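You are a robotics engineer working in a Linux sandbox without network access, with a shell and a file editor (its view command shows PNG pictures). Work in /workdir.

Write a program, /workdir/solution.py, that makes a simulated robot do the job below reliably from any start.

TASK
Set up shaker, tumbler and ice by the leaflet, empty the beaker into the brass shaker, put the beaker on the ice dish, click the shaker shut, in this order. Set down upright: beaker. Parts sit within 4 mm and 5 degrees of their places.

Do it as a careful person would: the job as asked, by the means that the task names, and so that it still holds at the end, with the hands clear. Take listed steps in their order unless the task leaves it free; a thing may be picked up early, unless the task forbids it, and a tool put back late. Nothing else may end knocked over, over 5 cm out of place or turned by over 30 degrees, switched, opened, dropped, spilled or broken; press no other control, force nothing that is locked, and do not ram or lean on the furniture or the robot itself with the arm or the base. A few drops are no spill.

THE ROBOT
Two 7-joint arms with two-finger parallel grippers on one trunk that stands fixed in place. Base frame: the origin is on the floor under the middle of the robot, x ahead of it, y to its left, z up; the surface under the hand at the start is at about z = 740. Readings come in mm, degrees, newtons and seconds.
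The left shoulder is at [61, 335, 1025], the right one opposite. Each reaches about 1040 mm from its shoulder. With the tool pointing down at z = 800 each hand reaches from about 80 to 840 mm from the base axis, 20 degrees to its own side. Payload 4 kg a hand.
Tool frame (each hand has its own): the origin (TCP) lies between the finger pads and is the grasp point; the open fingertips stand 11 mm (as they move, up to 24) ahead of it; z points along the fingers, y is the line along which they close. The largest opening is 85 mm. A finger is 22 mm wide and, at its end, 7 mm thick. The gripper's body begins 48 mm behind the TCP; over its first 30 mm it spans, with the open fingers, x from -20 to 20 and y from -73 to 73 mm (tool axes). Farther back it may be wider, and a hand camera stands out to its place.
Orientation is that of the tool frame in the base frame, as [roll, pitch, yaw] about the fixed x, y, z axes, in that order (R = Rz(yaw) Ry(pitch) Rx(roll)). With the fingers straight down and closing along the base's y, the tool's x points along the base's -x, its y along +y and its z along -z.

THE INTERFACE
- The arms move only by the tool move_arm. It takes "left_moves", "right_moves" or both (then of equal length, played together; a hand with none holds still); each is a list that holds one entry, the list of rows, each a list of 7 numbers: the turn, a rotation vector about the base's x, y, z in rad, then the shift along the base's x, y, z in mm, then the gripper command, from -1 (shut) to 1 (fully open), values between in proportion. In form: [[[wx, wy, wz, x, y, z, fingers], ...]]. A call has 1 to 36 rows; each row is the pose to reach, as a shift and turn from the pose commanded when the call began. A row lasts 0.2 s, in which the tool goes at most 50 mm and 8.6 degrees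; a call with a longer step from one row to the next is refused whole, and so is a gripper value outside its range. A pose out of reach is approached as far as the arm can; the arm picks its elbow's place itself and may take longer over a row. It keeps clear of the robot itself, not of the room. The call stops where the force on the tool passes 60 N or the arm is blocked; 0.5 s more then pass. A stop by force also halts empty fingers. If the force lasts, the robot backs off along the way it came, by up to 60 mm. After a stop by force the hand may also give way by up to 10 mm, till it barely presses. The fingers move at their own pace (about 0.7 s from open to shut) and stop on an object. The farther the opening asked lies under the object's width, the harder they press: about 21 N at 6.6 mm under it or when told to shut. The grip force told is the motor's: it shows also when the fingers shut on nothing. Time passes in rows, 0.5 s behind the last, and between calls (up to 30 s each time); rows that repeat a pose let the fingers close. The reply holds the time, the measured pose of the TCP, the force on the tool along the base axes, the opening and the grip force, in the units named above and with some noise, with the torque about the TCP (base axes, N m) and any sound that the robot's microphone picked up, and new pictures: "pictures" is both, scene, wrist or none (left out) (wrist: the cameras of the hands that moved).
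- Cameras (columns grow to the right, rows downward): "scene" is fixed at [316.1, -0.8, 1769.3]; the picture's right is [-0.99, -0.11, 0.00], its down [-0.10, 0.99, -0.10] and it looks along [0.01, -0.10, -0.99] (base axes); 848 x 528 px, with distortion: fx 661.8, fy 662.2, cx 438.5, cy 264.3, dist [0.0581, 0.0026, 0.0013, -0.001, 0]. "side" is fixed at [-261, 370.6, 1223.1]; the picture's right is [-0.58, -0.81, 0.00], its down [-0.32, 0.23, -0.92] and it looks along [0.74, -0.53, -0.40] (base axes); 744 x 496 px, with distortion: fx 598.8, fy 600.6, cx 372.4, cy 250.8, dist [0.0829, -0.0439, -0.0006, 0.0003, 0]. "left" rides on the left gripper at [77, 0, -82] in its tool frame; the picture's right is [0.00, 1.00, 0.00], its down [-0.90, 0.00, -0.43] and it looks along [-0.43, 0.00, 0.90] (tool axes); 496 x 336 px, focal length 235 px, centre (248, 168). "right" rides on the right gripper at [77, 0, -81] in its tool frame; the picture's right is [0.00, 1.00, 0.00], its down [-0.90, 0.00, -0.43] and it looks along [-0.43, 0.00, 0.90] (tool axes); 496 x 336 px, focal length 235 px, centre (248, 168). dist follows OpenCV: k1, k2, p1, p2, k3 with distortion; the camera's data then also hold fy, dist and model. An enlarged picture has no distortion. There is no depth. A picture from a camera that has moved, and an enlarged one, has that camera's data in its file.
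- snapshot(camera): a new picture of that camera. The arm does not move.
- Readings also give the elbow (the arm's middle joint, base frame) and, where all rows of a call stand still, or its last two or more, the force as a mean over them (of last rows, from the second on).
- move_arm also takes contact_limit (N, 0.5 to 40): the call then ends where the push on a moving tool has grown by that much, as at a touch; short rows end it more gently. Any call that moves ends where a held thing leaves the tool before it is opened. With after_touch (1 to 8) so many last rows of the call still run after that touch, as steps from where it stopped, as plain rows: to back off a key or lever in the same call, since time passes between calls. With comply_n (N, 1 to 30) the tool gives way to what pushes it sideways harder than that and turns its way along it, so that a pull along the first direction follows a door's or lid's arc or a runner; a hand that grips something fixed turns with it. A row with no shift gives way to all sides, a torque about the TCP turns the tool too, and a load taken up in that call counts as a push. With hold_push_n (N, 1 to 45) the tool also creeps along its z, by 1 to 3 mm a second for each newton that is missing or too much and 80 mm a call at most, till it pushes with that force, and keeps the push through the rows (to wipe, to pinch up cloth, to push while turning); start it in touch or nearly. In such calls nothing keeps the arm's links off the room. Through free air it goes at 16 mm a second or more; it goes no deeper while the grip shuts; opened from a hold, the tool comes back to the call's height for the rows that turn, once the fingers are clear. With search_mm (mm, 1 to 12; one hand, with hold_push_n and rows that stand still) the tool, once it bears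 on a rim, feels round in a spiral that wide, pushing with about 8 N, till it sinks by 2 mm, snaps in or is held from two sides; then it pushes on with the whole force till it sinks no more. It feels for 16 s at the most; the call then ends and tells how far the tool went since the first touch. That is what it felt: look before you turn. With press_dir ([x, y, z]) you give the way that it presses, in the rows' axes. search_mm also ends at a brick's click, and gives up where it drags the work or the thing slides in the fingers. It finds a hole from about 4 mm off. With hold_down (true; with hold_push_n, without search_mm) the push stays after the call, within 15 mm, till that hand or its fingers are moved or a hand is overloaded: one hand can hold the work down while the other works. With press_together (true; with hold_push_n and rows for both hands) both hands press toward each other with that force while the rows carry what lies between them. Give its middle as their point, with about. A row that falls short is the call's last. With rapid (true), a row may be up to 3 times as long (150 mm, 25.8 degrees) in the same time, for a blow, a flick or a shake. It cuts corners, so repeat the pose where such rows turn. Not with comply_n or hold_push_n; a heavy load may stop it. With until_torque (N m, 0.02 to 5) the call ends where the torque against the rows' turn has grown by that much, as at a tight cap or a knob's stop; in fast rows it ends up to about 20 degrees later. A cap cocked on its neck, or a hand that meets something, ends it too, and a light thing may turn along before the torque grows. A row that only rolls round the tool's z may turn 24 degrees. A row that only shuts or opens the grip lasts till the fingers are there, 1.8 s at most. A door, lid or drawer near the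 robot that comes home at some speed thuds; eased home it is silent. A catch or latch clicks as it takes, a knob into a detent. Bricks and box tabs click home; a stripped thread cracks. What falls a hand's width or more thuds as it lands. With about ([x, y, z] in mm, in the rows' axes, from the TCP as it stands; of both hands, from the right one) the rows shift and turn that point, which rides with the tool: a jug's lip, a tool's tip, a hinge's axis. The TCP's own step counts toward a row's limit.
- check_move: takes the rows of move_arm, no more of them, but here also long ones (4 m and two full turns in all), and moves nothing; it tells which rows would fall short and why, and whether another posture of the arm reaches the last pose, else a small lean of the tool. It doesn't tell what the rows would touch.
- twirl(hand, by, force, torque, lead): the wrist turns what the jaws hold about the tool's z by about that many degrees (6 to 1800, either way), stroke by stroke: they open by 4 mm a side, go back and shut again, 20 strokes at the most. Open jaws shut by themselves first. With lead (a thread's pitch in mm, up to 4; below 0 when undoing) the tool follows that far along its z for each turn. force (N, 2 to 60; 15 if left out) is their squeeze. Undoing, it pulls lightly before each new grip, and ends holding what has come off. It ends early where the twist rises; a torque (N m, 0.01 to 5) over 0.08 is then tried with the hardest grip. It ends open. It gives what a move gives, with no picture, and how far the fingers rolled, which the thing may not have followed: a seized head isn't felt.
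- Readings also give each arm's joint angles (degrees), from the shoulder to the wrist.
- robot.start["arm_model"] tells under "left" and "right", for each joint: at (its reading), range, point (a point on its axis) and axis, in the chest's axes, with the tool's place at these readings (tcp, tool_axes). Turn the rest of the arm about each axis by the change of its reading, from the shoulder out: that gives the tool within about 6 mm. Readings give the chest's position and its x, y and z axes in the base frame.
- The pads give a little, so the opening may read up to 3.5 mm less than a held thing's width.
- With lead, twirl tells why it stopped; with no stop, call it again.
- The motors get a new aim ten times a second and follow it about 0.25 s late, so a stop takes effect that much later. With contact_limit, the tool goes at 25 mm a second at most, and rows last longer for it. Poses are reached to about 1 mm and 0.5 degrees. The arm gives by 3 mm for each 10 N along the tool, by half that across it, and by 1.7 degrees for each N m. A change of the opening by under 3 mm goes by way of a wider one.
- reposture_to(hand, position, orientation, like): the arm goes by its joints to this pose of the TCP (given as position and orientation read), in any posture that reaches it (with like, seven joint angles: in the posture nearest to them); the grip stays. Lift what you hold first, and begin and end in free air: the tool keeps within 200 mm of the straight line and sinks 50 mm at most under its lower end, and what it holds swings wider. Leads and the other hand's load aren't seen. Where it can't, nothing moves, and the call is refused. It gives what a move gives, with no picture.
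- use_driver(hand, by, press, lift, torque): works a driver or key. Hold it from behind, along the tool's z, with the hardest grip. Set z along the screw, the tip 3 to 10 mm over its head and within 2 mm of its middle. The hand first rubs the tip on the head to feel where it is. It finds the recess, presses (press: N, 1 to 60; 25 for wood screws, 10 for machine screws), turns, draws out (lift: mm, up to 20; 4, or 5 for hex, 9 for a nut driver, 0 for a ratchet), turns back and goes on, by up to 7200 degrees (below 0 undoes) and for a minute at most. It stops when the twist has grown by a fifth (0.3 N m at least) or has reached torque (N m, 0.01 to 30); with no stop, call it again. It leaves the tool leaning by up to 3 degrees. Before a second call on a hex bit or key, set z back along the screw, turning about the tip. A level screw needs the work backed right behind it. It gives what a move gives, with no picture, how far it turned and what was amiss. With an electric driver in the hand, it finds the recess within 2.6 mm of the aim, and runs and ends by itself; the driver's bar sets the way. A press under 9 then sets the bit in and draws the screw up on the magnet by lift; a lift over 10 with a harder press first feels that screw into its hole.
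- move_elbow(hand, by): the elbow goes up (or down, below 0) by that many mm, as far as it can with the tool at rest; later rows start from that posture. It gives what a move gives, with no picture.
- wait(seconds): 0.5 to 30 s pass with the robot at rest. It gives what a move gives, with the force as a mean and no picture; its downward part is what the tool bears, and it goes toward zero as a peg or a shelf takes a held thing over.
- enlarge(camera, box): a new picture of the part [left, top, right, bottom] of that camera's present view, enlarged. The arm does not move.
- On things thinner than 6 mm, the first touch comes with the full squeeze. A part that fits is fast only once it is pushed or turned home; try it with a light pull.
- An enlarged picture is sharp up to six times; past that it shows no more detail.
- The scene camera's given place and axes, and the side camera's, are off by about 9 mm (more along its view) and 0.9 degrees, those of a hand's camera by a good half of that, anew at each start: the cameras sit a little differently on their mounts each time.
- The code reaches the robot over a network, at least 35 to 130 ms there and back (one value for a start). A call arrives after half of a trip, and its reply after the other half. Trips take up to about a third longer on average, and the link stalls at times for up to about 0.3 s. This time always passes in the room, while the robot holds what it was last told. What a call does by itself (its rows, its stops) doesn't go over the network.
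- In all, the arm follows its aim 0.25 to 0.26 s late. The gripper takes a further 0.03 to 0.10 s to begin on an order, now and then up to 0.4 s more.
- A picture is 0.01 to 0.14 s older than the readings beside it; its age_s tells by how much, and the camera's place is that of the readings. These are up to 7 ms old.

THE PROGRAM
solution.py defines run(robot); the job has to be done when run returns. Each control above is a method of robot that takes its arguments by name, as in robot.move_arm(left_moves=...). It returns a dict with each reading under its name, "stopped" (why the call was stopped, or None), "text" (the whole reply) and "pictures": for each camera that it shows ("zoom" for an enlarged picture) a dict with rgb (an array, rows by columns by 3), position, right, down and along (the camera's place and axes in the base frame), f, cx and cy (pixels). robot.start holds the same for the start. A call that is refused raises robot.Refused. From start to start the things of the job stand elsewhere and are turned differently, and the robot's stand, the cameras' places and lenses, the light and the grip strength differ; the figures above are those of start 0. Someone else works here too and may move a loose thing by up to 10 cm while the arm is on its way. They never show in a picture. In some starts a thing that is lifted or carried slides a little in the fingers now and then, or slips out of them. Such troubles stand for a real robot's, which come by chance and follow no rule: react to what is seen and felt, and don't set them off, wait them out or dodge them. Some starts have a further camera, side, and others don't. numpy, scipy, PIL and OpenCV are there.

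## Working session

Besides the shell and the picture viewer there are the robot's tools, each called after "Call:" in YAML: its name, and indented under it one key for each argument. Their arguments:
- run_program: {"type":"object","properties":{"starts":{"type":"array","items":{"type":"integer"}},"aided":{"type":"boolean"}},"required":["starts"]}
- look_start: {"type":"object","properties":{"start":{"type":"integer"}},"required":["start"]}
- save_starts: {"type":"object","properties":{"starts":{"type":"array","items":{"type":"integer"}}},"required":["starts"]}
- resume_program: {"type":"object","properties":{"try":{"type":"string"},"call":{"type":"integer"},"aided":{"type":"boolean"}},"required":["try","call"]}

Start 0 reads:
clock: 0.0
left_position: [345.3, 148.8, 1163.7]
left_orientation: [-180.0, 0.0, 180.0]
left_wrist_force: [0.1, 0.4, 0.6]
left_moment: [0.0, 0.04, -0.01]
left_grip_width: 85.0
left_grasp_force: 0.1
left_joint angles: [9.9, 4.4, -24.6, 80.8, 1.9, 95.2, 145.7]
left_elbow: [91.4, 332.8, 1445.3]
right_position: [438.1, -138.5, 1119.9]
right_orientation: [180.0, 0.0, 180.0]
right_wrist_force: [-0.6, -0.6, -0.4]
right_moment: [0.01, -0.02, 0.0]
right_grip_width: 85.3
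right_grasp_force: 0.1
right_joint angles: [6.1, 17.5, -29.8, 74.4, 8.6, 90.3, 145.2]
right_elbow: [184.9, -323.6, 1427.3]
chest position: [-0.0, 0.3, 1024.9]
chest axes: [[1.0, 0.0, 0.0], [0.0, 1.0, 0.0], [0.0, 0.0, 1.0]]
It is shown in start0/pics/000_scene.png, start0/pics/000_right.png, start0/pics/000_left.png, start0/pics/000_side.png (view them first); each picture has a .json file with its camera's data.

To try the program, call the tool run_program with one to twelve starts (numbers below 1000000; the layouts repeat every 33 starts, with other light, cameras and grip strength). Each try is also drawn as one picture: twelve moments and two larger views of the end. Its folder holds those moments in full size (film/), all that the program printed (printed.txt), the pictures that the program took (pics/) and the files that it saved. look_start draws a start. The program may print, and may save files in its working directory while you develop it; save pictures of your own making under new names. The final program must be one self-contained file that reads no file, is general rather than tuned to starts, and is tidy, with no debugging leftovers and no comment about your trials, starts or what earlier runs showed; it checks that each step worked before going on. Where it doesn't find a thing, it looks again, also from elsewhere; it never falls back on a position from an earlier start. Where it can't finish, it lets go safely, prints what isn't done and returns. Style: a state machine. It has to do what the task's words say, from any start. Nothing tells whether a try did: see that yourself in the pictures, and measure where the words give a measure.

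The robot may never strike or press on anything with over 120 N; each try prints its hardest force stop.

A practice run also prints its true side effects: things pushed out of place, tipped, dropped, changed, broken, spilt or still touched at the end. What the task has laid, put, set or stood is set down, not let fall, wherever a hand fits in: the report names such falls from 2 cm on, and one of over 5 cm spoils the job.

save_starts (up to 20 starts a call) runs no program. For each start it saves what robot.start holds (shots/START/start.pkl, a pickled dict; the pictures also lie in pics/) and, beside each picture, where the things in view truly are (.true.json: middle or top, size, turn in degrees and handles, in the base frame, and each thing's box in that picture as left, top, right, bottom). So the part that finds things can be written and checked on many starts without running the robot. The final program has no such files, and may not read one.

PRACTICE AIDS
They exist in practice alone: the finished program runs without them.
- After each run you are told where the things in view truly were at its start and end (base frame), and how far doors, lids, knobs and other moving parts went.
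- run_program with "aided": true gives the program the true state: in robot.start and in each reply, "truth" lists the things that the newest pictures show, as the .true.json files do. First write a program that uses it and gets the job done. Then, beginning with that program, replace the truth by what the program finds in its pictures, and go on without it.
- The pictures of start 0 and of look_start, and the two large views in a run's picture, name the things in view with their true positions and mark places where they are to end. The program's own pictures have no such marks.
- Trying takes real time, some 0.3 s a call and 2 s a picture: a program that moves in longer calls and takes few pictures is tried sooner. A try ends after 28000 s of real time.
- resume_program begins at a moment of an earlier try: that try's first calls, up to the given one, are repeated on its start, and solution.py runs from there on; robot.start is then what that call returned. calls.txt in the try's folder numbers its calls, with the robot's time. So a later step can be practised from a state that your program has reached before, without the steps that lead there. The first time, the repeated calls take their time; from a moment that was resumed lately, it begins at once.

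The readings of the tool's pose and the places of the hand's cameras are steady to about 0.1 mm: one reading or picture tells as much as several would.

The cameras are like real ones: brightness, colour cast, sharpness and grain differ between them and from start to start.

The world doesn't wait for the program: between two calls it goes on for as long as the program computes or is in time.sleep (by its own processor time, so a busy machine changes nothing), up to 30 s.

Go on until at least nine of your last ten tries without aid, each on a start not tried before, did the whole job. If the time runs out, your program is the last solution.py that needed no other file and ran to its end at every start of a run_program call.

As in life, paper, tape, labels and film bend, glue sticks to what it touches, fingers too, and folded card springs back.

```bash
cd /workdir; ls -laR . | head -50; for f in start0/pics/*.json; do echo $f; cat $f; echo; done; nproc; free -g; python3 -c "import cv2, scipy, numpy; print(cv2.__version__, scipy.__version__, numpy.__version__)"; pip list 2>/dev/null
```

```text
.:
total 16
drwxr-xr-x  4 agent agent 4096 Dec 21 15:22 .
drwxr-xr-x 22 root  root  4096 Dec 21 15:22 ..
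drwxr-xr-x  2 agent agent 4096 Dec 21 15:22 pics
drwxr-xr-x  3 agent agent 4096 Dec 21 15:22 start0

./pics:
total 8
drwxr-xr-x 2 agent agent 4096 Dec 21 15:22 .
drwxr-xr-x 4 agent agent 4096 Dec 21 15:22 ..

./start0:
total 12
drwxr-xr-x 3 agent agent 4096 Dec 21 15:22 .
drwxr-xr-x 4 agent agent 4096 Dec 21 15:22 ..
drwxr-xr-x 2 agent agent 4096 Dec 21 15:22 pics

./start0/pics:
total 1560
drwxr-xr-x 2 agent agent   4096 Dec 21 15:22 .
drwxr-xr-x 3 agent agent   4096 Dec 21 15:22 ..
-rw-r--r-- 1 agent agent    191 Jan  1  1970 000_left.json
-rw-r--r-- 1 agent agent 230552 Jan  1  1970 000_left.png
-rw-r--r-- 1 agent agent    192 Jan  1  1970 000_right.json
-rw-r--r-- 1 agent agent 234852 Jan  1  1970 000_right.png
-rw-r--r-- 1 agent agent    272 Jan  1  1970 000_scene.json
-rw-r--r-- 1 agent agent 597618 Jan  1  1970 000_scene.png
-rw-r--r-- 1 agent agent    275 Jan  1  1970 000_side.json
-rw-r--r-- 1 agent agent 502675 Jan  1  1970 000_side.png
start0/pics/000_left.json
{"position": [268.4, 147.9, 1243.8], "right": [-0.0005, 1.0, 0.0003], "down": [0.9033, 0.0003, 0.429], "along": [0.429, 0.0005, -0.9033], "f": 234.8, "cx": 248.0, "cy": 168.0, "age_s": 0.045}
start0/pics/000_right.json
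{"position": [360.4, -138.6, 1202.3], "right": [0.0001, 1.0, 0.0007], "down": [0.9033, -0.0003, 0.429], "along": [0.429, 0.0005, -0.9033], "f": 234.8, "cx": 248.0, "cy": 168.0, "age_s": 0.026}
start0/pics/000_scene.json
{"position": [316.1, -0.8, 1769.3], "right": [-0.9944, -0.1055, 0.0], "down": [-0.105, 0.9894, -0.1008], "along": [0.0106, -0.1002, -0.9949], "f": 661.8, "cx": 438.5, "cy": 264.3, "fy": 662.2, "dist": [0.0581, 0.0026, 0.0013, -0.001, 0], "model": "radial", "age_s": 0.035}
start0/pics/000_side.json
{"position": [-261.0, 370.6, 1223.1], "right": [-0.5832, -0.8124, 0.0], "down": [-0.3238, 0.2324, -0.9171], "along": [0.745, -0.5349, -0.3985], "f": 598.8, "cx": 372.4, "cy": 250.8, "fy": 600.6, "dist": [0.0829, -0.0439, -0.0006, 0.0003, 0], "model": "radial", "age_s": 0.04}
2
               total        used        free      shared  buff/cache   available
Mem:               3           0           3           0           0           3
Swap:              0           0           0
4.12.0 1.16.1 2.3.5
```

View /workdir/start0/pics/000_scene.png

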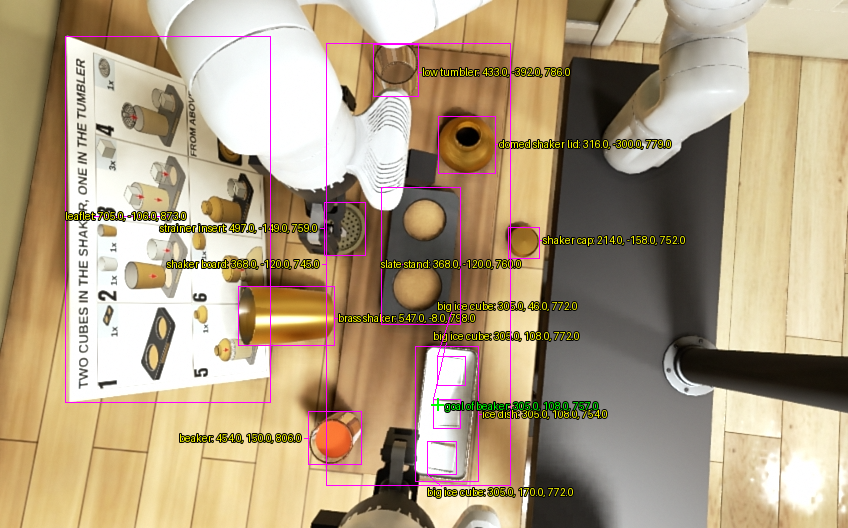

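View /workdir/start0/pics/000_right.png

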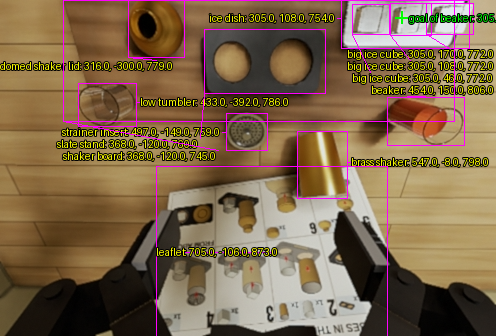

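View /workdir/start0/pics/000_left.png

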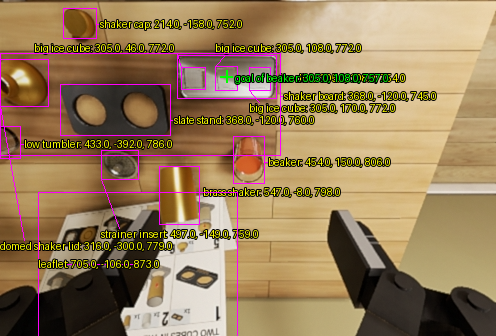

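View /workdir/start0/pics/000_side.png

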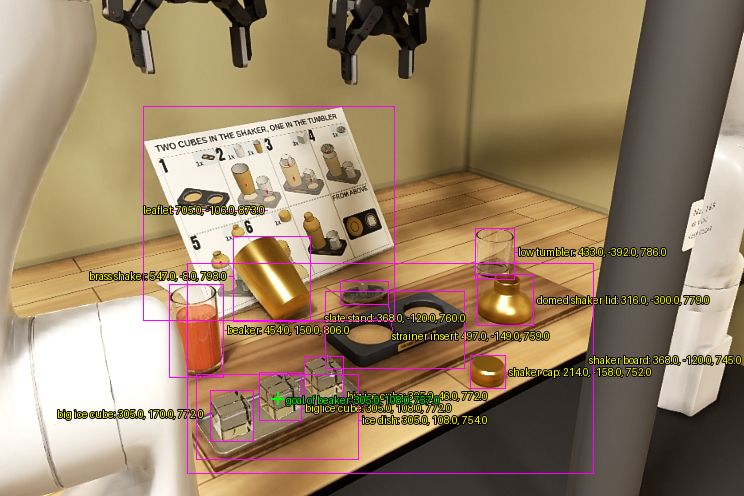

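Call:
save_starts:
  starts: [0,1,2,3,4,5,6,7,8,9,10,11,12,13,14,15,16,17,18,19]

```text
shots/0: start.pkl, pics/000_scene.true.json, pics/000_right.true.json, pics/000_left.true.json, pics/000_side.true.json
shots/1: start.pkl, pics/000_scene.true.json, pics/000_right.true.json, pics/000_left.true.json, pics/000_side.true.json
shots/2: start.pkl, pics/000_scene.true.json, pics/000_right.true.json, pics/000_left.true.json, pics/000_side.true.json
shots/3: start.pkl, pics/000_scene.true.json, pics/000_right.true.json, pics/000_left.true.json, pics/000_side.true.json
shots/4: start.pkl, pics/000_scene.true.json, pics/000_right.true.json, pics/000_left.true.json, pics/000_side.true.json
shots/5: start.pkl, pics/000_scene.true.json, pics/000_right.true.json, pics/000_left.true.json, pics/000_side.true.json
shots/6: start.pkl, pics/000_scene.true.json, pics/000_right.true.json, pics/000_left.true.json, pics/000_side.true.json
shots/7: start.pkl, pics/000_scene.true.json, pics/000_right.true.json, pics/000_left.true.json, pics/000_side.true.json
shots/8: start.pkl, pics/000_scene.true.json, pics/000_right.true.json, pics/000_left.true.json, pics/000_side.true.json
shots/9: start.pkl, pics/000_scene.true.json, pics/000_right.true.json, pics/000_left.true.json, pics/000_side.true.json
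shots/10: start.pkl, pics/000_scene.true.json, pics/000_right.true.json, pics/000_left.true.json, pics/000_side.true.json
shots/11: start.pkl, pics/000_scene.true.json, pics/000_right.true.json, pics/000_left.true.json, pics/000_side.true.json
shots/12: start.pkl, pics/000_scene.true.json, pics/000_right.true.json, pics/000_left.true.json, pics/000_side.true.json
shots/13: start.pkl, pics/000_scene.true.json, pics/000_right.true.json, pics/000_left.true.json, pics/000_side.true.json
shots/14: start.pkl, pics/000_scene.true.json, pics/000_right.true.json, pics/000_left.true.json, pics/000_side.true.json
shots/15: start.pkl, pics/000_scene.true.json, pics/000_right.true.json, pics/000_left.true.json, pics/000_side.true.json
shots/16: start.pkl, pics/000_scene.true.json, pics/000_right.true.json, pics/000_left.true.json, pics/000_side.true.json
shots/17: start.pkl, pics/000_scene.true.json, pics/000_right.true.json, pics/000_left.true.json, pics/000_side.true.json
shots/18: start.pkl, pics/000_scene.true.json, pics/000_right.true.json, pics/000_left.true.json, pics/000_side.true.json
shots/19: start.pkl, pics/000_scene.true.json, pics/000_right.true.json, pics/000_left.true.json, pics/000_side.true.json
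```

Call:
save_starts:
  starts: [20,21,22,23,24,25,26,27,28,29,30,31,32]

```text
shots/20: start.pkl, pics/000_scene.true.json, pics/000_right.true.json, pics/000_left.true.json, pics/000_side.true.json
shots/21: start.pkl, pics/000_scene.true.json, pics/000_right.true.json, pics/000_left.true.json, pics/000_side.true.json
shots/22: start.pkl, pics/000_scene.true.json, pics/000_right.true.json, pics/000_left.true.json, pics/000_side.true.json
shots/23: start.pkl, pics/000_scene.true.json, pics/000_right.true.json, pics/000_left.true.json, pics/000_side.true.json
shots/24: start.pkl, pics/000_scene.true.json, pics/000_right.true.json, pics/000_left.true.json, pics/000_side.true.json
shots/25: start.pkl, pics/000_scene.true.json, pics/000_right.true.json, pics/000_left.true.json, pics/000_side.true.json
shots/26: start.pkl, pics/000_scene.true.json, pics/000_right.true.json, pics/000_left.true.json, pics/000_side.true.json
shots/27: start.pkl, pics/000_scene.true.json, pics/000_right.true.json, pics/000_left.true.json, pics/000_side.true.json
shots/28: start.pkl, pics/000_scene.true.json, pics/000_right.true.json, pics/000_left.true.json, pics/000_side.true.json
shots/29: start.pkl, pics/000_scene.true.json, pics/000_right.true.json, pics/000_left.true.json, pics/000_side.true.json
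shots/30: start.pkl, pics/000_scene.true.json, pics/000_right.true.json, pics/000_left.true.json, pics/000_side.true.json
shots/31: start.pkl, pics/000_scene.true.json, pics/000_right.true.json, pics/000_left.true.json, pics/000_side.true.json
shots/32: start.pkl, pics/000_scene.true.json, pics/000_right.true.json, pics/000_left.true.json, pics/000_side.true.json
```

```bash
cd /workdir; ls -R shots/0; cat shots/0/pics/000_scene.true.json; echo; python3 -c "
import pickle
d=pickle.load(open('shots/0/start.pkl','rb'))
for k,v in d.items():
    if k=='pictures':
        for c,p in v.items(): print(c,{a:(b if a!='rgb' else b.shape) for a,b in p.items()})
    else: print(k,':',v)
"
```

```text
shots/0:
pics
start.pkl

shots/0/pics:
000_left.json
000_left.png
000_left.true.json
000_right.json
000_right.png
000_right.true.json
000_scene.json
000_scene.png
000_scene.true.json
000_side.json
000_side.png
000_side.true.json
{"time_s": 0.0, "things": [{"name": "brass shaker", "centre": [547.0, -8.0, 798.0], "size": [82.0, 82.0, 118.0], "yaw": 24.0, "tilt": 57, "foot_top_z": [727.0, 870.0], "box": [238, 286, 334, 345]}, {"name": "low tumbler", "centre": [433.0, -392.0, 786.0], "size": [66.0, 66.0, 72.0], "yaw": -104.0, "tilt": 0, "foot_top_z": [750.0, 822.0], "box": [373, 44, 418, 96]}, {"name": "big ice cube", "centre": [305.0, 170.0, 772.0], "size": [37.0, 37.0, 37.0], "yaw": -3.0, "tilt": 0, "foot_top_z": [754.0, 791.0], "box": [427, 441, 456, 474]}, {"name": "big ice cube", "centre": [305.0, 108.0, 772.0], "size": [37.0, 37.0, 37.0], "yaw": 4.0, "tilt": 0, "foot_top_z": [754.0, 791.0], "box": [433, 399, 460, 428]}, {"name": "big ice cube", "centre": [305.0, 46.0, 772.0], "size": [37.0, 37.0, 37.0], "yaw": -1.0, "tilt": 0, "foot_top_z": [754.0, 791.0], "box": [437, 356, 465, 385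]}, {"name": "beaker", "centre": [454.0, 150.0, 806.0], "size": [58.0, 58.0, 112.0], "yaw": -16.0, "tilt": 0, "foot_top_z": [750.0, 862.0], "box": [308, 411, 361, 464]}, {"name": "ice dish", "centre": [305.0, 108.0, 754.0], "size": [190.0, 78.0, 9.0], "yaw": -90.0, "tilt": 0, "foot_top_z": [750.0, 759.0], "box": [415, 346, 478, 481]}, {"name": "strainer insert", "centre": [497.0, -149.0, 759.0], "size": [82.0, 82.0, 27.0], "yaw": 28.0, "tilt": 10, "foot_top_z": [736.0, 783.0], "box": [324, 202, 365, 255]}, {"name": "domed shaker lid", "centre": [316.0, -300.0, 779.0], "size": [89.0, 89.0, 58.0], "yaw": -90.0, "tilt": 0, "foot_top_z": [750.0, 808.0], "box": [438, 116, 495, 173]}, {"name": "shaker cap", "centre": [214.0, -158.0, 752.0], "size": [47.0, 47.0, 24.0], "yaw": 29.0, "tilt": 0, "foot_top_z": [740.0, 764.0], "box": [508, 227, 539, 258]}, {"name": "slate stand", "centre": [368.0, -120.0, 760.0], "size": [200.0, 100.0, 20.0], "yaw": -90.0, "tilt": 0, "foot_top_z": [750.0, 770.0], "box": [381, 187, 460, 324]}, {"name": "shaker board", "centre": [368.0, -120.0, 745.0], "size": [660.0, 210.0, 10.0], "yaw": -90.0, "tilt": 0, "foot_top_z": [740.0, 750.0], "box": [326, 43, 510, 485]}, {"name": "leaflet", "centre": [705.0, -106.0, 873.0], "size": [420.0, 193.0, 265.0], "yaw": -80.0, "tilt": 0, "foot_top_z": [740.0, 1005.0], "box": [65, 36, 270, 402]}]}
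stopped : None
text : clock: 0.0
left_position: [345.3, 148.8, 1163.7]
left_orientation: [-180.0, 0.0, 180.0]
left_wrist_force: [0.1, 0.4, 0.6]
left_moment: [0.0, 0.04, -0.01]
left_grip_width: 85.0
left_grasp_force: 0.1
left_joint angles: [9.9, 4.4, -24.6, 80.8, 1.9, 95.2, 145.7]
left_elbow: [91.4, 332.8, 1445.3]
right_position: [438.1, -138.5, 1119.9]
right_orientation: [180.0, 0.0, 180.0]
right_wrist_force: [-0.6, -0.6, -0.4]
right_moment: [0.01, -0.02, 0.0]
right_grip_width: 85.3
right_grasp_force: 0.1
right_joint angles: [6.1, 17.5, -29.8, 74.4, 8.6, 90.3, 145.2]
right_elbow: [184.9, -323.6, 1427.3]
chest position: [-0.0, 0.3, 1024.9]
chest axes: [[1.0, 0.0, 0.0], [0.0, 1.0, 0.0], [0.0, 0.0, 1.0]]
clock : 0.0
left_position : [345.3, 148.8, 1163.7]
left_orientation : [-180.0, 0.0, 180.0]
left_wrist_force : [0.1, 0.4, 0.6]
left_moment : [0.0, 0.04, -0.01]
left_grip_width : 85.0
left_grasp_force : 0.1
left_joint angles : [9.9, 4.4, -24.6, 80.8, 1.9, 95.2, 145.7]
left_elbow : [91.4, 332.8, 1445.3]
right_position : [438.1, -138.5, 1119.9]
right_orientation : [180.0, 0.0, 180.0]
right_wrist_force : [-0.6, -0.6, -0.4]
right_moment : [0.01, -0.02, 0.0]
right_grip_width : 85.3
right_grasp_force : 0.1
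right_joint angles : [6.1, 17.5, -29.8, 74.4, 8.6, 90.3, 145.2]
right_elbow : [184.9, -323.6, 1427.3]
chest position : [-0.0, 0.3, 1024.9]
chest axes : [[1.0, 0.0, 0.0], [0.0, 1.0, 0.0], [0.0, 0.0, 1.0]]
scene {'position': array([ 3.1610e+02, -8.0000e-01,  1.7693e+03]), 'right': array([-0.9944, -0.1055,  0.    ]), 'down': array([-0.105 ,  0.9894, -0.1008]), 'along': array([ 0.0106, -0.1002, -0.9949]), 'f': 661.8, 'cx': 438.5, 'cy': 264.3, 'fy': 662.2, 'dist': array([ 0.0581,  0.0026,  0.0013, -0.001 ,  0.    ]), 'model': 'radial', 'age_s': 0.035, 'rgb': (528, 848, 3)}
right {'position': array([ 360.4, -138.6, 1202.3]), 'right': array([1.e-04, 1.e+00, 7.e-04]), 'down': array([ 9.033e-01, -3.000e-04,  4.290e-01]), 'along': array([ 4.290e-01,  5.000e-04, -9.033e-01]), 'f': 234.8, 'cx': 248.0, 'cy': 168.0, 'age_s': 0.026, 'rgb': (336, 496, 3)}
left {'position': array([ 268.4,  147.9, 1243.8]), 'right': array([-5.e-04,  1.e+00,  3.e-04]), 'down': array([9.033e-01, 3.000e-04, 4.290e-01]), 'along': array([ 4.290e-01,  5.000e-04, -9.033e-01]), 'f': 234.8, 'cx': 248.0, 'cy': 168.0, 'age_s': 0.045, 'rgb': (336, 496, 3)}
side {'position': array([-261. ,  370.6, 1223.1]), 'right': array([-0.5832, -0.8124,  0.    ]), 'down': array([-0.3238,  0.2324, -0.9171]), 'along': array([ 0.745 , -0.5349, -0.3985]), 'f': 598.8, 'cx': 372.4, 'cy': 250.8, 'fy': 600.6, 'dist': array([ 0.0829, -0.0439, -0.0006,  0.0003,  0.    ]), 'model': 'radial', 'age_s': 0.04, 'rgb': (496, 744, 3)}
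arm_model : {'left': {'at': [9.86, 4.43, -24.63, 80.77, 1.85, 95.19, 145.74], 'range': [[-175.0, 175.0], [-126.0, 126.0], [-175.0, 175.0], [2.0, 145.0], [-175.0, 175.0], [-117.0, 117.0], [-175.0, 175.0]], 'point': [[60.0, 330.0, -128.4], [60.9, 335.3, 0.0], [78.0, 338.8, 209.8], [90.5, 330.7, 419.7], [258.4, 208.6, 438.8], [345.5, 149.1, 448.4], [345.4, 149.0, 280.9]], 'axis': [[0.0, 0.0, -1.0], [0.1713, 0.9852, 0.0], [0.0762, -0.0132, 0.997], [0.5651, 0.8244, -0.0322], [0.8231, -0.5606, 0.0905], [0.5629, 0.8265, 0.0], [0.0, -0.0001, -1.0]], 'slides': [False, False, False, False, False, False, False], 'tcp': [345.4, 148.9, 138.9], 'tool_axes': [[-1.0, 0.0, 0.0], [0.0, 1.0, -0.0001], [0.0, -0.0001, -1.0]]}, 'right': {'at': [6.08, 17.5, -29.83, 74.41, 8.59, 90.28, 145.24], 'range': [[-175.0, 175.0], [-126.0, 126.0], [-175.0, 175.0], [2.0, 145.0], [-175.0, 175.0], [-117.0, 117.0], [-175.0, 175.0]], 'point': [[60.0, -330.0, -128.4], [60.6, -335.3, 0.0], [124.2, -335.0, 200.6], [183.5, -323.1, 402.2], [351.2, -199.2, 404.2], [438.2, -138.7, 404.8], [438.1, -138.5, 237.3]], 'axis': [[0.0, 0.0, 1.0], [-0.106, 0.9944, 0.0], [-0.2991, -0.0319, -0.9537], [-0.5637, 0.8123, 0.1496], [-0.822, -0.5695, -0.005], [-0.5695, 0.822, 0.0003], [0.0, -0.0004, 1.0]], 'slides': [False, False, False, False, False, False, False], 'tcp': [438.1, -138.5, 95.3], 'tool_axes': [[-1.0, 0.0008, 0.0], [0.0008, 1.0, 0.0004], [0.0, 0.0004, -1.0]]}}
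```

```bash
cd /workdir; cat > dump.py <<'E'
import json,pickle,glob,sys
for s in range(33):
    T={}
    for c in ['scene','side','left','right']:
        try: d=json.load(open(f'shots/{s}/pics/000_{c}.true.json'))
        except: continue
        for t in d['things']:
            T[(t['name'],tuple(t['centre']))]=t
    print('== start',s)
    for k,t in T.items():
        print('  ',t['name'],t['centre'],t['size'],t['yaw'],t['tilt'],t['foot_top_z'],{a:b for a,b in t.items() if a not in('name','centre','size','yaw','tilt','foot_top_z','box')} or '')
E
python3 dump.py | head -130
```

```text
== start 0
   brass shaker [547.0, -8.0, 798.0] [82.0, 82.0, 118.0] 24.0 57 [727.0, 870.0] 
   low tumbler [433.0, -392.0, 786.0] [66.0, 66.0, 72.0] -104.0 0 [750.0, 822.0] 
   big ice cube [305.0, 170.0, 772.0] [37.0, 37.0, 37.0] -3.0 0 [754.0, 791.0] 
   big ice cube [305.0, 108.0, 772.0] [37.0, 37.0, 37.0] 4.0 0 [754.0, 791.0] 
   big ice cube [305.0, 46.0, 772.0] [37.0, 37.0, 37.0] -1.0 0 [754.0, 791.0] 
   beaker [454.0, 150.0, 806.0] [58.0, 58.0, 112.0] -16.0 0 [750.0, 862.0] 
   ice dish [305.0, 108.0, 754.0] [190.0, 78.0, 9.0] -90.0 0 [750.0, 759.0] 
   strainer insert [497.0, -149.0, 759.0] [82.0, 82.0, 27.0] 28.0 10 [736.0, 783.0] 
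   domed shaker lid [316.0, -300.0, 779.0] [89.0, 89.0, 58.0] -90.0 0 [750.0, 808.0] 
   shaker cap [214.0, -158.0, 752.0] [47.0, 47.0, 24.0] 29.0 0 [740.0, 764.0] 
   slate stand [368.0, -120.0, 760.0] [200.0, 100.0, 20.0] -90.0 0 [750.0, 770.0] 
   shaker board [368.0, -120.0, 745.0] [660.0, 210.0, 10.0] -90.0 0 [740.0, 750.0] 
   leaflet [705.0, -106.0, 873.0] [420.0, 193.0, 265.0] -80.0 0 [740.0, 1005.0] 
== start 1
   brass shaker [664.0, 113.0, 799.0] [82.0, 82.0, 118.0] -101.0 0 [740.0, 858.0] 
   low tumbler [621.0, -96.0, 786.0] [66.0, 66.0, 72.0] -165.0 0 [750.0, 822.0] 
   big ice cube [455.0, 220.0, 772.0] [37.0, 37.0, 37.0] -3.0 0 [754.0, 791.0] 
   big ice cube [455.0, 158.0, 772.0] [37.0, 37.0, 37.0] 4.0 0 [754.0, 791.0] 
   big ice cube [455.0, 96.0, 772.0] [37.0, 37.0, 37.0] -1.0 0 [754.0, 791.0] 
   beaker [599.0, 294.0, 796.0] [58.0, 58.0, 112.0] 134.0 0 [740.0, 852.0] 
   ice dish [455.0, 158.0, 754.0] [190.0, 78.0, 9.0] -90.0 0 [750.0, 759.0] 
   strainer insert [586.0, -433.0, 759.0] [82.0, 82.0, 27.0] 119.0 9 [737.0, 781.0] 
   domed shaker lid [402.0, -278.0, 777.0] [89.0, 89.0, 58.0] 138.0 11 [736.0, 818.0] 
   shaker cap [417.0, -406.0, 757.0] [47.0, 47.0, 24.0] -117.0 15 [739.0, 776.0] 
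   slate stand [518.0, -70.0, 760.0] [200.0, 100.0, 20.0] -90.0 0 [750.0, 770.0] 
   shaker board [518.0, -70.0, 745.0] [660.0, 210.0, 10.0] -90.0 0 [740.0, 750.0] 
== start 2
   brass shaker [464.0, 136.0, 809.0] [82.0, 82.0, 118.0] 110.0 0 [750.0, 868.0] 
   low tumbler [347.0, -232.0, 786.0] [66.0, 66.0, 72.0] 63.0 0 [750.0, 822.0] 
   big ice cube [305.0, 220.0, 772.0] [37.0, 37.0, 37.0] -3.0 0 [754.0, 791.0] 
   big ice cube [305.0, 158.0, 772.0] [37.0, 37.0, 37.0] 4.0 0 [754.0, 791.0] 
   big ice cube [305.0, 96.0, 772.0] [37.0, 37.0, 37.0] -1.0 0 [754.0, 791.0] 
   beaker [401.0, 291.0, 796.0] [58.0, 58.0, 112.0] -176.0 0 [740.0, 852.0] 
   ice dish [305.0, 158.0, 754.0] [190.0, 78.0, 9.0] -90.0 0 [750.0, 759.0] 
   strainer insert [464.0, -392.0, 763.0] [82.0, 82.0, 27.0] -50.0 0 [750.0, 777.0] 
   domed shaker lid [511.0, -106.0, 774.0] [89.0, 89.0, 58.0] -177.0 7 [740.0, 809.0] 
   shaker cap [326.0, -415.0, 758.0] [47.0, 47.0, 24.0] 45.0 16 [737.0, 778.0] 
   slate stand [368.0, -70.0, 760.0] [200.0, 100.0, 20.0] -90.0 0 [750.0, 770.0] 
   shaker board [368.0, -70.0, 745.0] [660.0, 210.0, 10.0] -90.0 0 [740.0, 750.0] 
   leaflet [684.0, -63.0, 873.0] [420.0, 193.0, 265.0] -91.0 0 [740.0, 1005.0] 
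== start 3
   brass shaker [645.0, 126.0, 777.0] [82.0, 82.0, 118.0] -90.0 87 [716.0, 838.0] 
   low tumbler [594.0, -229.0, 782.0] [66.0, 66.0, 72.0] 24.0 14 [737.0, 827.0] 
   big ice cube [405.0, 220.0, 772.0] [37.0, 37.0, 37.0] -3.0 0 [754.0, 791.0] 
   big ice cube [405.0, 158.0, 772.0] [37.0, 37.0, 37.0] 4.0 0 [754.0, 791.0] 
   big ice cube [405.0, 96.0, 772.0] [37.0, 37.0, 37.0] -1.0 0 [754.0, 791.0] 
   beaker [496.0, 235.0, 806.0] [58.0, 58.0, 112.0] -109.0 0 [750.0, 862.0] 
   ice dish [405.0, 158.0, 754.0] [190.0, 78.0, 9.0] -90.0 0 [750.0, 759.0] 
   strainer insert [522.0, -392.0, 763.0] [82.0, 82.0, 27.0] 104.0 0 [750.0, 777.0] 
   domed shaker lid [326.0, -160.0, 774.0] [89.0, 89.0, 58.0] 54.0 7 [738.0, 811.0] 
   shaker cap [350.0, -333.0, 758.0] [47.0, 47.0, 24.0] -36.0 18 [737.0, 779.0] 
   slate stand [468.0, -70.0, 760.0] [200.0, 100.0, 20.0] -90.0 0 [750.0, 770.0] 
   shaker board [468.0, -70.0, 745.0] [660.0, 210.0, 10.0] -90.0 0 [740.0, 750.0] 
== start 4
   brass shaker [589.0, 127.0, 809.0] [82.0, 82.0, 118.0] 177.0 0 [750.0, 868.0] 
   low tumbler [662.0, -194.0, 776.0] [66.0, 66.0, 72.0] -158.0 0 [740.0, 812.0] 
   big ice cube [455.0, 220.0, 772.0] [37.0, 37.0, 37.0] -3.0 0 [754.0, 791.0] 
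   big ice cube [455.0, 158.0, 772.0] [37.0, 37.0, 37.0] 4.0 0 [754.0, 791.0] 
   big ice cube [455.0, 96.0, 772.0] [37.0, 37.0, 37.0] -1.0 0 [754.0, 791.0] 
   beaker [637.0, 287.0, 796.0] [58.0, 58.0, 112.0] 97.0 0 [740.0, 852.0] 
   ice dish [455.0, 158.0, 754.0] [190.0, 78.0, 9.0] -90.0 0 [750.0, 759.0] 
   strainer insert [371.0, -366.0, 753.0] [82.0, 82.0, 27.0] -66.0 0 [740.0, 767.0] 
   domed shaker lid [373.0, -54.0, 774.0] [89.0, 89.0, 58.0] -147.0 7 [738.0, 811.0] 
   shaker cap [530.0, -247.0, 762.0] [47.0, 47.0, 24.0] -47.0 0 [750.0, 774.0] 
   slate stand [518.0, -70.0, 760.0] [200.0, 100.0, 20.0] -90.0 0 [750.0, 770.0] 
   shaker board [518.0, -70.0, 745.0] [660.0, 210.0, 10.0] -90.0 0 [740.0, 750.0] 
== start 5
   brass shaker [619.0, 143.0, 777.0] [82.0, 82.0, 118.0] 106.0 87 [719.0, 836.0] 
   low tumbler [573.0, -270.0, 776.0] [66.0, 66.0, 72.0] 57.0 0 [740.0, 812.0] 
   big ice cube [355.0, 220.0, 772.0] [37.0, 37.0, 37.0] -3.0 0 [754.0, 791.0] 
   big ice cube [355.0, 158.0, 772.0] [37.0, 37.0, 37.0] 4.0 0 [754.0, 791.0] 
   big ice cube [355.0, 96.0, 772.0] [37.0, 37.0, 37.0] -1.0 0 [754.0, 791.0] 
   beaker [487.0, 258.0, 806.0] [58.0, 58.0, 112.0] -175.0 0 [750.0, 862.0] 
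   ice dish [355.0, 158.0, 754.0] [190.0, 78.0, 9.0] -90.0 0 [750.0, 759.0] 
   strainer insert [543.0, -412.0, 759.0] [82.0, 82.0, 27.0] 43.0 11 [737.0, 782.0] 
   domed shaker lid [544.0, -157.0, 776.0] [89.0, 89.0, 58.0] -99.0 9 [739.0, 813.0] 
   shaker cap [414.0, -399.0, 762.0] [47.0, 47.0, 24.0] 38.0 0 [750.0, 774.0] 
   slate stand [418.0, -70.0, 760.0] [200.0, 100.0, 20.0] -90.0 0 [750.0, 770.0] 
   shaker board [418.0, -70.0, 745.0] [660.0, 210.0, 10.0] -90.0 0 [740.0, 750.0] 
== start 6
   brass shaker [663.0, 41.0, 799.0] [82.0, 82.0, 118.0] -82.0 0 [740.0, 858.0] 
   low tumbler [647.0, -237.0, 781.0] [66.0, 66.0, 72.0] -47.0 12 [736.0, 827.0] 
   big ice cube [455.0, 221.0, 768.0] [37.0, 37.0, 37.0] -2.0 0 [750.0, 787.0] 
   big ice cube [452.0, 179.0, 768.0] [37.0, 37.0, 37.0] 5.0 0 [750.0, 787.0] 
   big ice cube [441.0, 128.0, 772.0] [37.0, 37.0, 37.0] 13.0 0 [754.0, 791.0] 
   beaker [613.0, 242.0, 806.0] [58.0, 58.0, 112.0] 57.0 0 [750.0, 862.0] 
   ice dish [464.0, 116.0, 754.0] [190.0, 78.0, 9.0] 12.0 0 [750.0, 759.0] 
   strainer insert [447.0, -447.0, 753.0] [82.0, 82.0, 27.0] -51.0 0 [740.0, 767.0] 
   domed shaker lid [653.0, -105.0, 775.0] [89.0, 89.0, 58.0] -148.0 8 [738.0, 812.0] 
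   shaker cap [666.0, -353.0, 752.0] [47.0, 47.0, 24.0] -139.0 0 [740.0, 764.0] 
   slate stand [518.0, -70.0, 760.0] [200.0, 100.0, 20.0] -90.0 0 [750.0, 770.0] 
   shaker board [518.0, -70.0, 745.0] [660.0, 210.0, 10.0] -90.0 0 [740.0, 750.0] 
== start 7
   brass shaker [551.0, 149.0, 809.0] [82.0, 82.0, 118.0] 178.0 0 [750.0, 868.0] 
   low tumbler [596.0, -110.0, 782.0] [66.0, 66.0, 72.0] -122.0 13 [736.0, 827.0] 
   big ice cube [405.0, 270.0, 768.0] [37.0, 37.0, 37.0] -3.0 0 [750.0, 787.0] 
   big ice cube [405.0, 208.0, 768.0] [37.0, 37.0, 37.0] 4.0 0 [750.0, 787.0] 
   big ice cube [398.0, 156.0, 772.0] [37.0, 37.0, 37.0] 42.0 0 [754.0, 791.0] 
   beaker [562.0, 279.0, 806.0] [58.0, 58.0, 112.0] 77.0 0 [750.0, 862.0] 
   ice dish [381.0, 145.0, 754.0] [190.0, 78.0, 9.0] -176.0 0 [750.0, 759.0] 
   strainer insert [511.0, -336.0, 763.0] [82.0, 82.0, 27.0] -107.0 0 [750.0, 777.0] 
   domed shaker lid [464.0, -189.0, 779.0] [89.0, 89.0, 58.0] -164.0 0 [750.0, 808.0] 
   shaker cap [378.0, -52.0, 762.0] [47.0, 47.0, 24.0] -87.0 0 [750.0, 774.0] 
   slate stand [468.0, -20.0, 760.0] [200.0, 100.0, 20.0] -90.0 0 [750.0, 770.0] 
   shaker board [468.0, -20.0, 745.0] [660.0, 210.0, 10.0] -90.0 0 [740.0, 750.0] 
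== start 8
   brass shaker [466.0, 160.0, 809.0] [82.0, 82.0, 118.0] -90.0 0 [750.0, 868.0] 
   low tumbler [478.0, -263.0, 786.0] [66.0, 66.0, 72.0] -90.0 0 [750.0, 822.0] 
   big ice cube [355.0, 270.0, 768.0] [37.0, 37.0, 37.0] -3.0 0 [750.0, 787.0] 
   big ice cube [355.0, 208.0, 768.0] [37.0, 37.0, 37.0] 4.0 0 [750.0, 787.0] 
   big ice cube [355.0, 146.0, 768.0] [37.0, 37.0, 37.0] -1.0 0 [750.0, 787.0] 
   beaker [426.0, 262.0, 806.0] [58.0, 58.0, 112.0] -15.0 0 [750.0, 862.0] 
   ice dish [342.0, 367.0, 744.0] [190.0, 78.0, 9.0] 173.0 0 [740.0, 749.0] 
   strainer insert [568.0, -113.0, 753.0] [82.0, 82.0, 27.0] -87.0 0 [740.0, 767.0] 
   domed shaker lid [291.0, -332.0, 775.0] [89.0, 89.0, 58.0] -170.0 8 [739.0, 810.0] 
   shaker cap [390.0, -343.0, 762.0] [47.0, 47.0, 24.0] 82.0 0 [750.0, 774.0] 
   slate stand [418.0, -20.0, 760.0] [200.0, 100.0, 20.0] -90.0 0 [750.0, 770.0] 
   shaker board [418.0, -20.0, 745.0] [660.0, 210.0, 10.0] -90.0 0 [740.0, 750.0] 
== start 9
   brass shaker [463.0, 92.0, 809.0] [82.0, 82.0, 118.0] 2.0 0 [750.0, 868.0] 
   low tumbler [493.0, -240.0, 786.0] [66.0, 66.0, 72.0] 171.0 0 [750.0, 822.0] 
   big ice cube [355.0, 220.0, 772.0] [37.0, 37.0, 37.0] -3.0 0 [754.0, 791.0] 
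   big ice cube [355.0, 158.0, 772.0] [37.0, 37.0, 37.0] 4.0 0 [754.0, 791.0] 
   big ice cube [355.0, 96.0, 772.0] [37.0, 37.0, 37.0] -1.0 0 [754.0, 791.0] 
   beaker [506.0, 235.0, 806.0] [58.0, 58.0, 112.0] -52.0 0 [750.0, 862.0] 
   ice dish [355.0, 158.0, 754.0] [190.0, 78.0, 9.0] -90.0 0 [750.0, 759.0] 
   strainer insert [371.0, -267.0, 763.0] [82.0, 82.0, 27.0] -127.0 0 [750.0, 777.0] 
   domed shaker lid [281.0, -141.0, 775.0] [89.0, 89.0, 58.0] -81.0 8 [739.0, 811.0] 
   shaker cap [388.0, -447.0, 752.0] [47.0, 47.0, 24.0] 100.0 0 [740.0, 764.0] Traceback (most recent call last):
  File "/workdir/dump.py", line 11, in <module>
    print('  ',t['name'],t['centre'],t['size'],t['yaw'],t['tilt'],t['foot_top_z'],{a:b for a,b in t.items() if a not in('name','centre','size','yaw','tilt','foot_top_z','box')} or '')
    ~~~~~^^^^^^^^^^^^^^^^^^^^^^^^^^^^^^^^^^^^^^^^^^^^^^^^^^^^^^^^^^^^^^^^^^^^^^^^^^^^^^^^^^^^^^^^^^^^^^^^^^^^^^^^^^^^^^^^^^^^^^^^^^^^^^^^^^^^^^^^^^^^^^^^^^^^^^^^^^^^^^^^^^^^^^^^^^^^^^
BrokenPipeError: [Errno 32] Broken pipe
```

```bash
cd /workdir; cat > mont.py <<'E'
import cv2,numpy as np,pickle,sys
cam=sys.argv[1]; ss=[int(a) for a in sys.argv[3:]]
ims=[]
for s in ss:
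    d=pickle.load(open(f'shots/{s}/start.pkl','rb'))
    if cam not in d['pictures']: continue
    im=d['pictures'][cam]['rgb'][:,:,::-1].copy()
    cv2.putText(im,str(s),(5,25),0,1,(0,0,255),2)
    ims.append(im)
H=max(i.shape[0] for i in ims);W=max(i.shape[1] for i in ims)
ims=[cv2.copyMakeBorder(i,0,H-i.shape[0],0,W-i.shape[1],0) for i in ims]
n=2 if W>600 else 3
while len(ims)%n: ims.append(ims[0]*0)
cv2.imwrite(sys.argv[2],np.vstack([np.hstack(ims[i:i+n]) for i in range(0,len(ims),n)]))
E
mkdir -p v; python3 mont.py side v/a.png 0 1 2 3 4 5; python3 mont.py scene v/b.png 0 1 2 3 4 5
```

```text
(no output)
```

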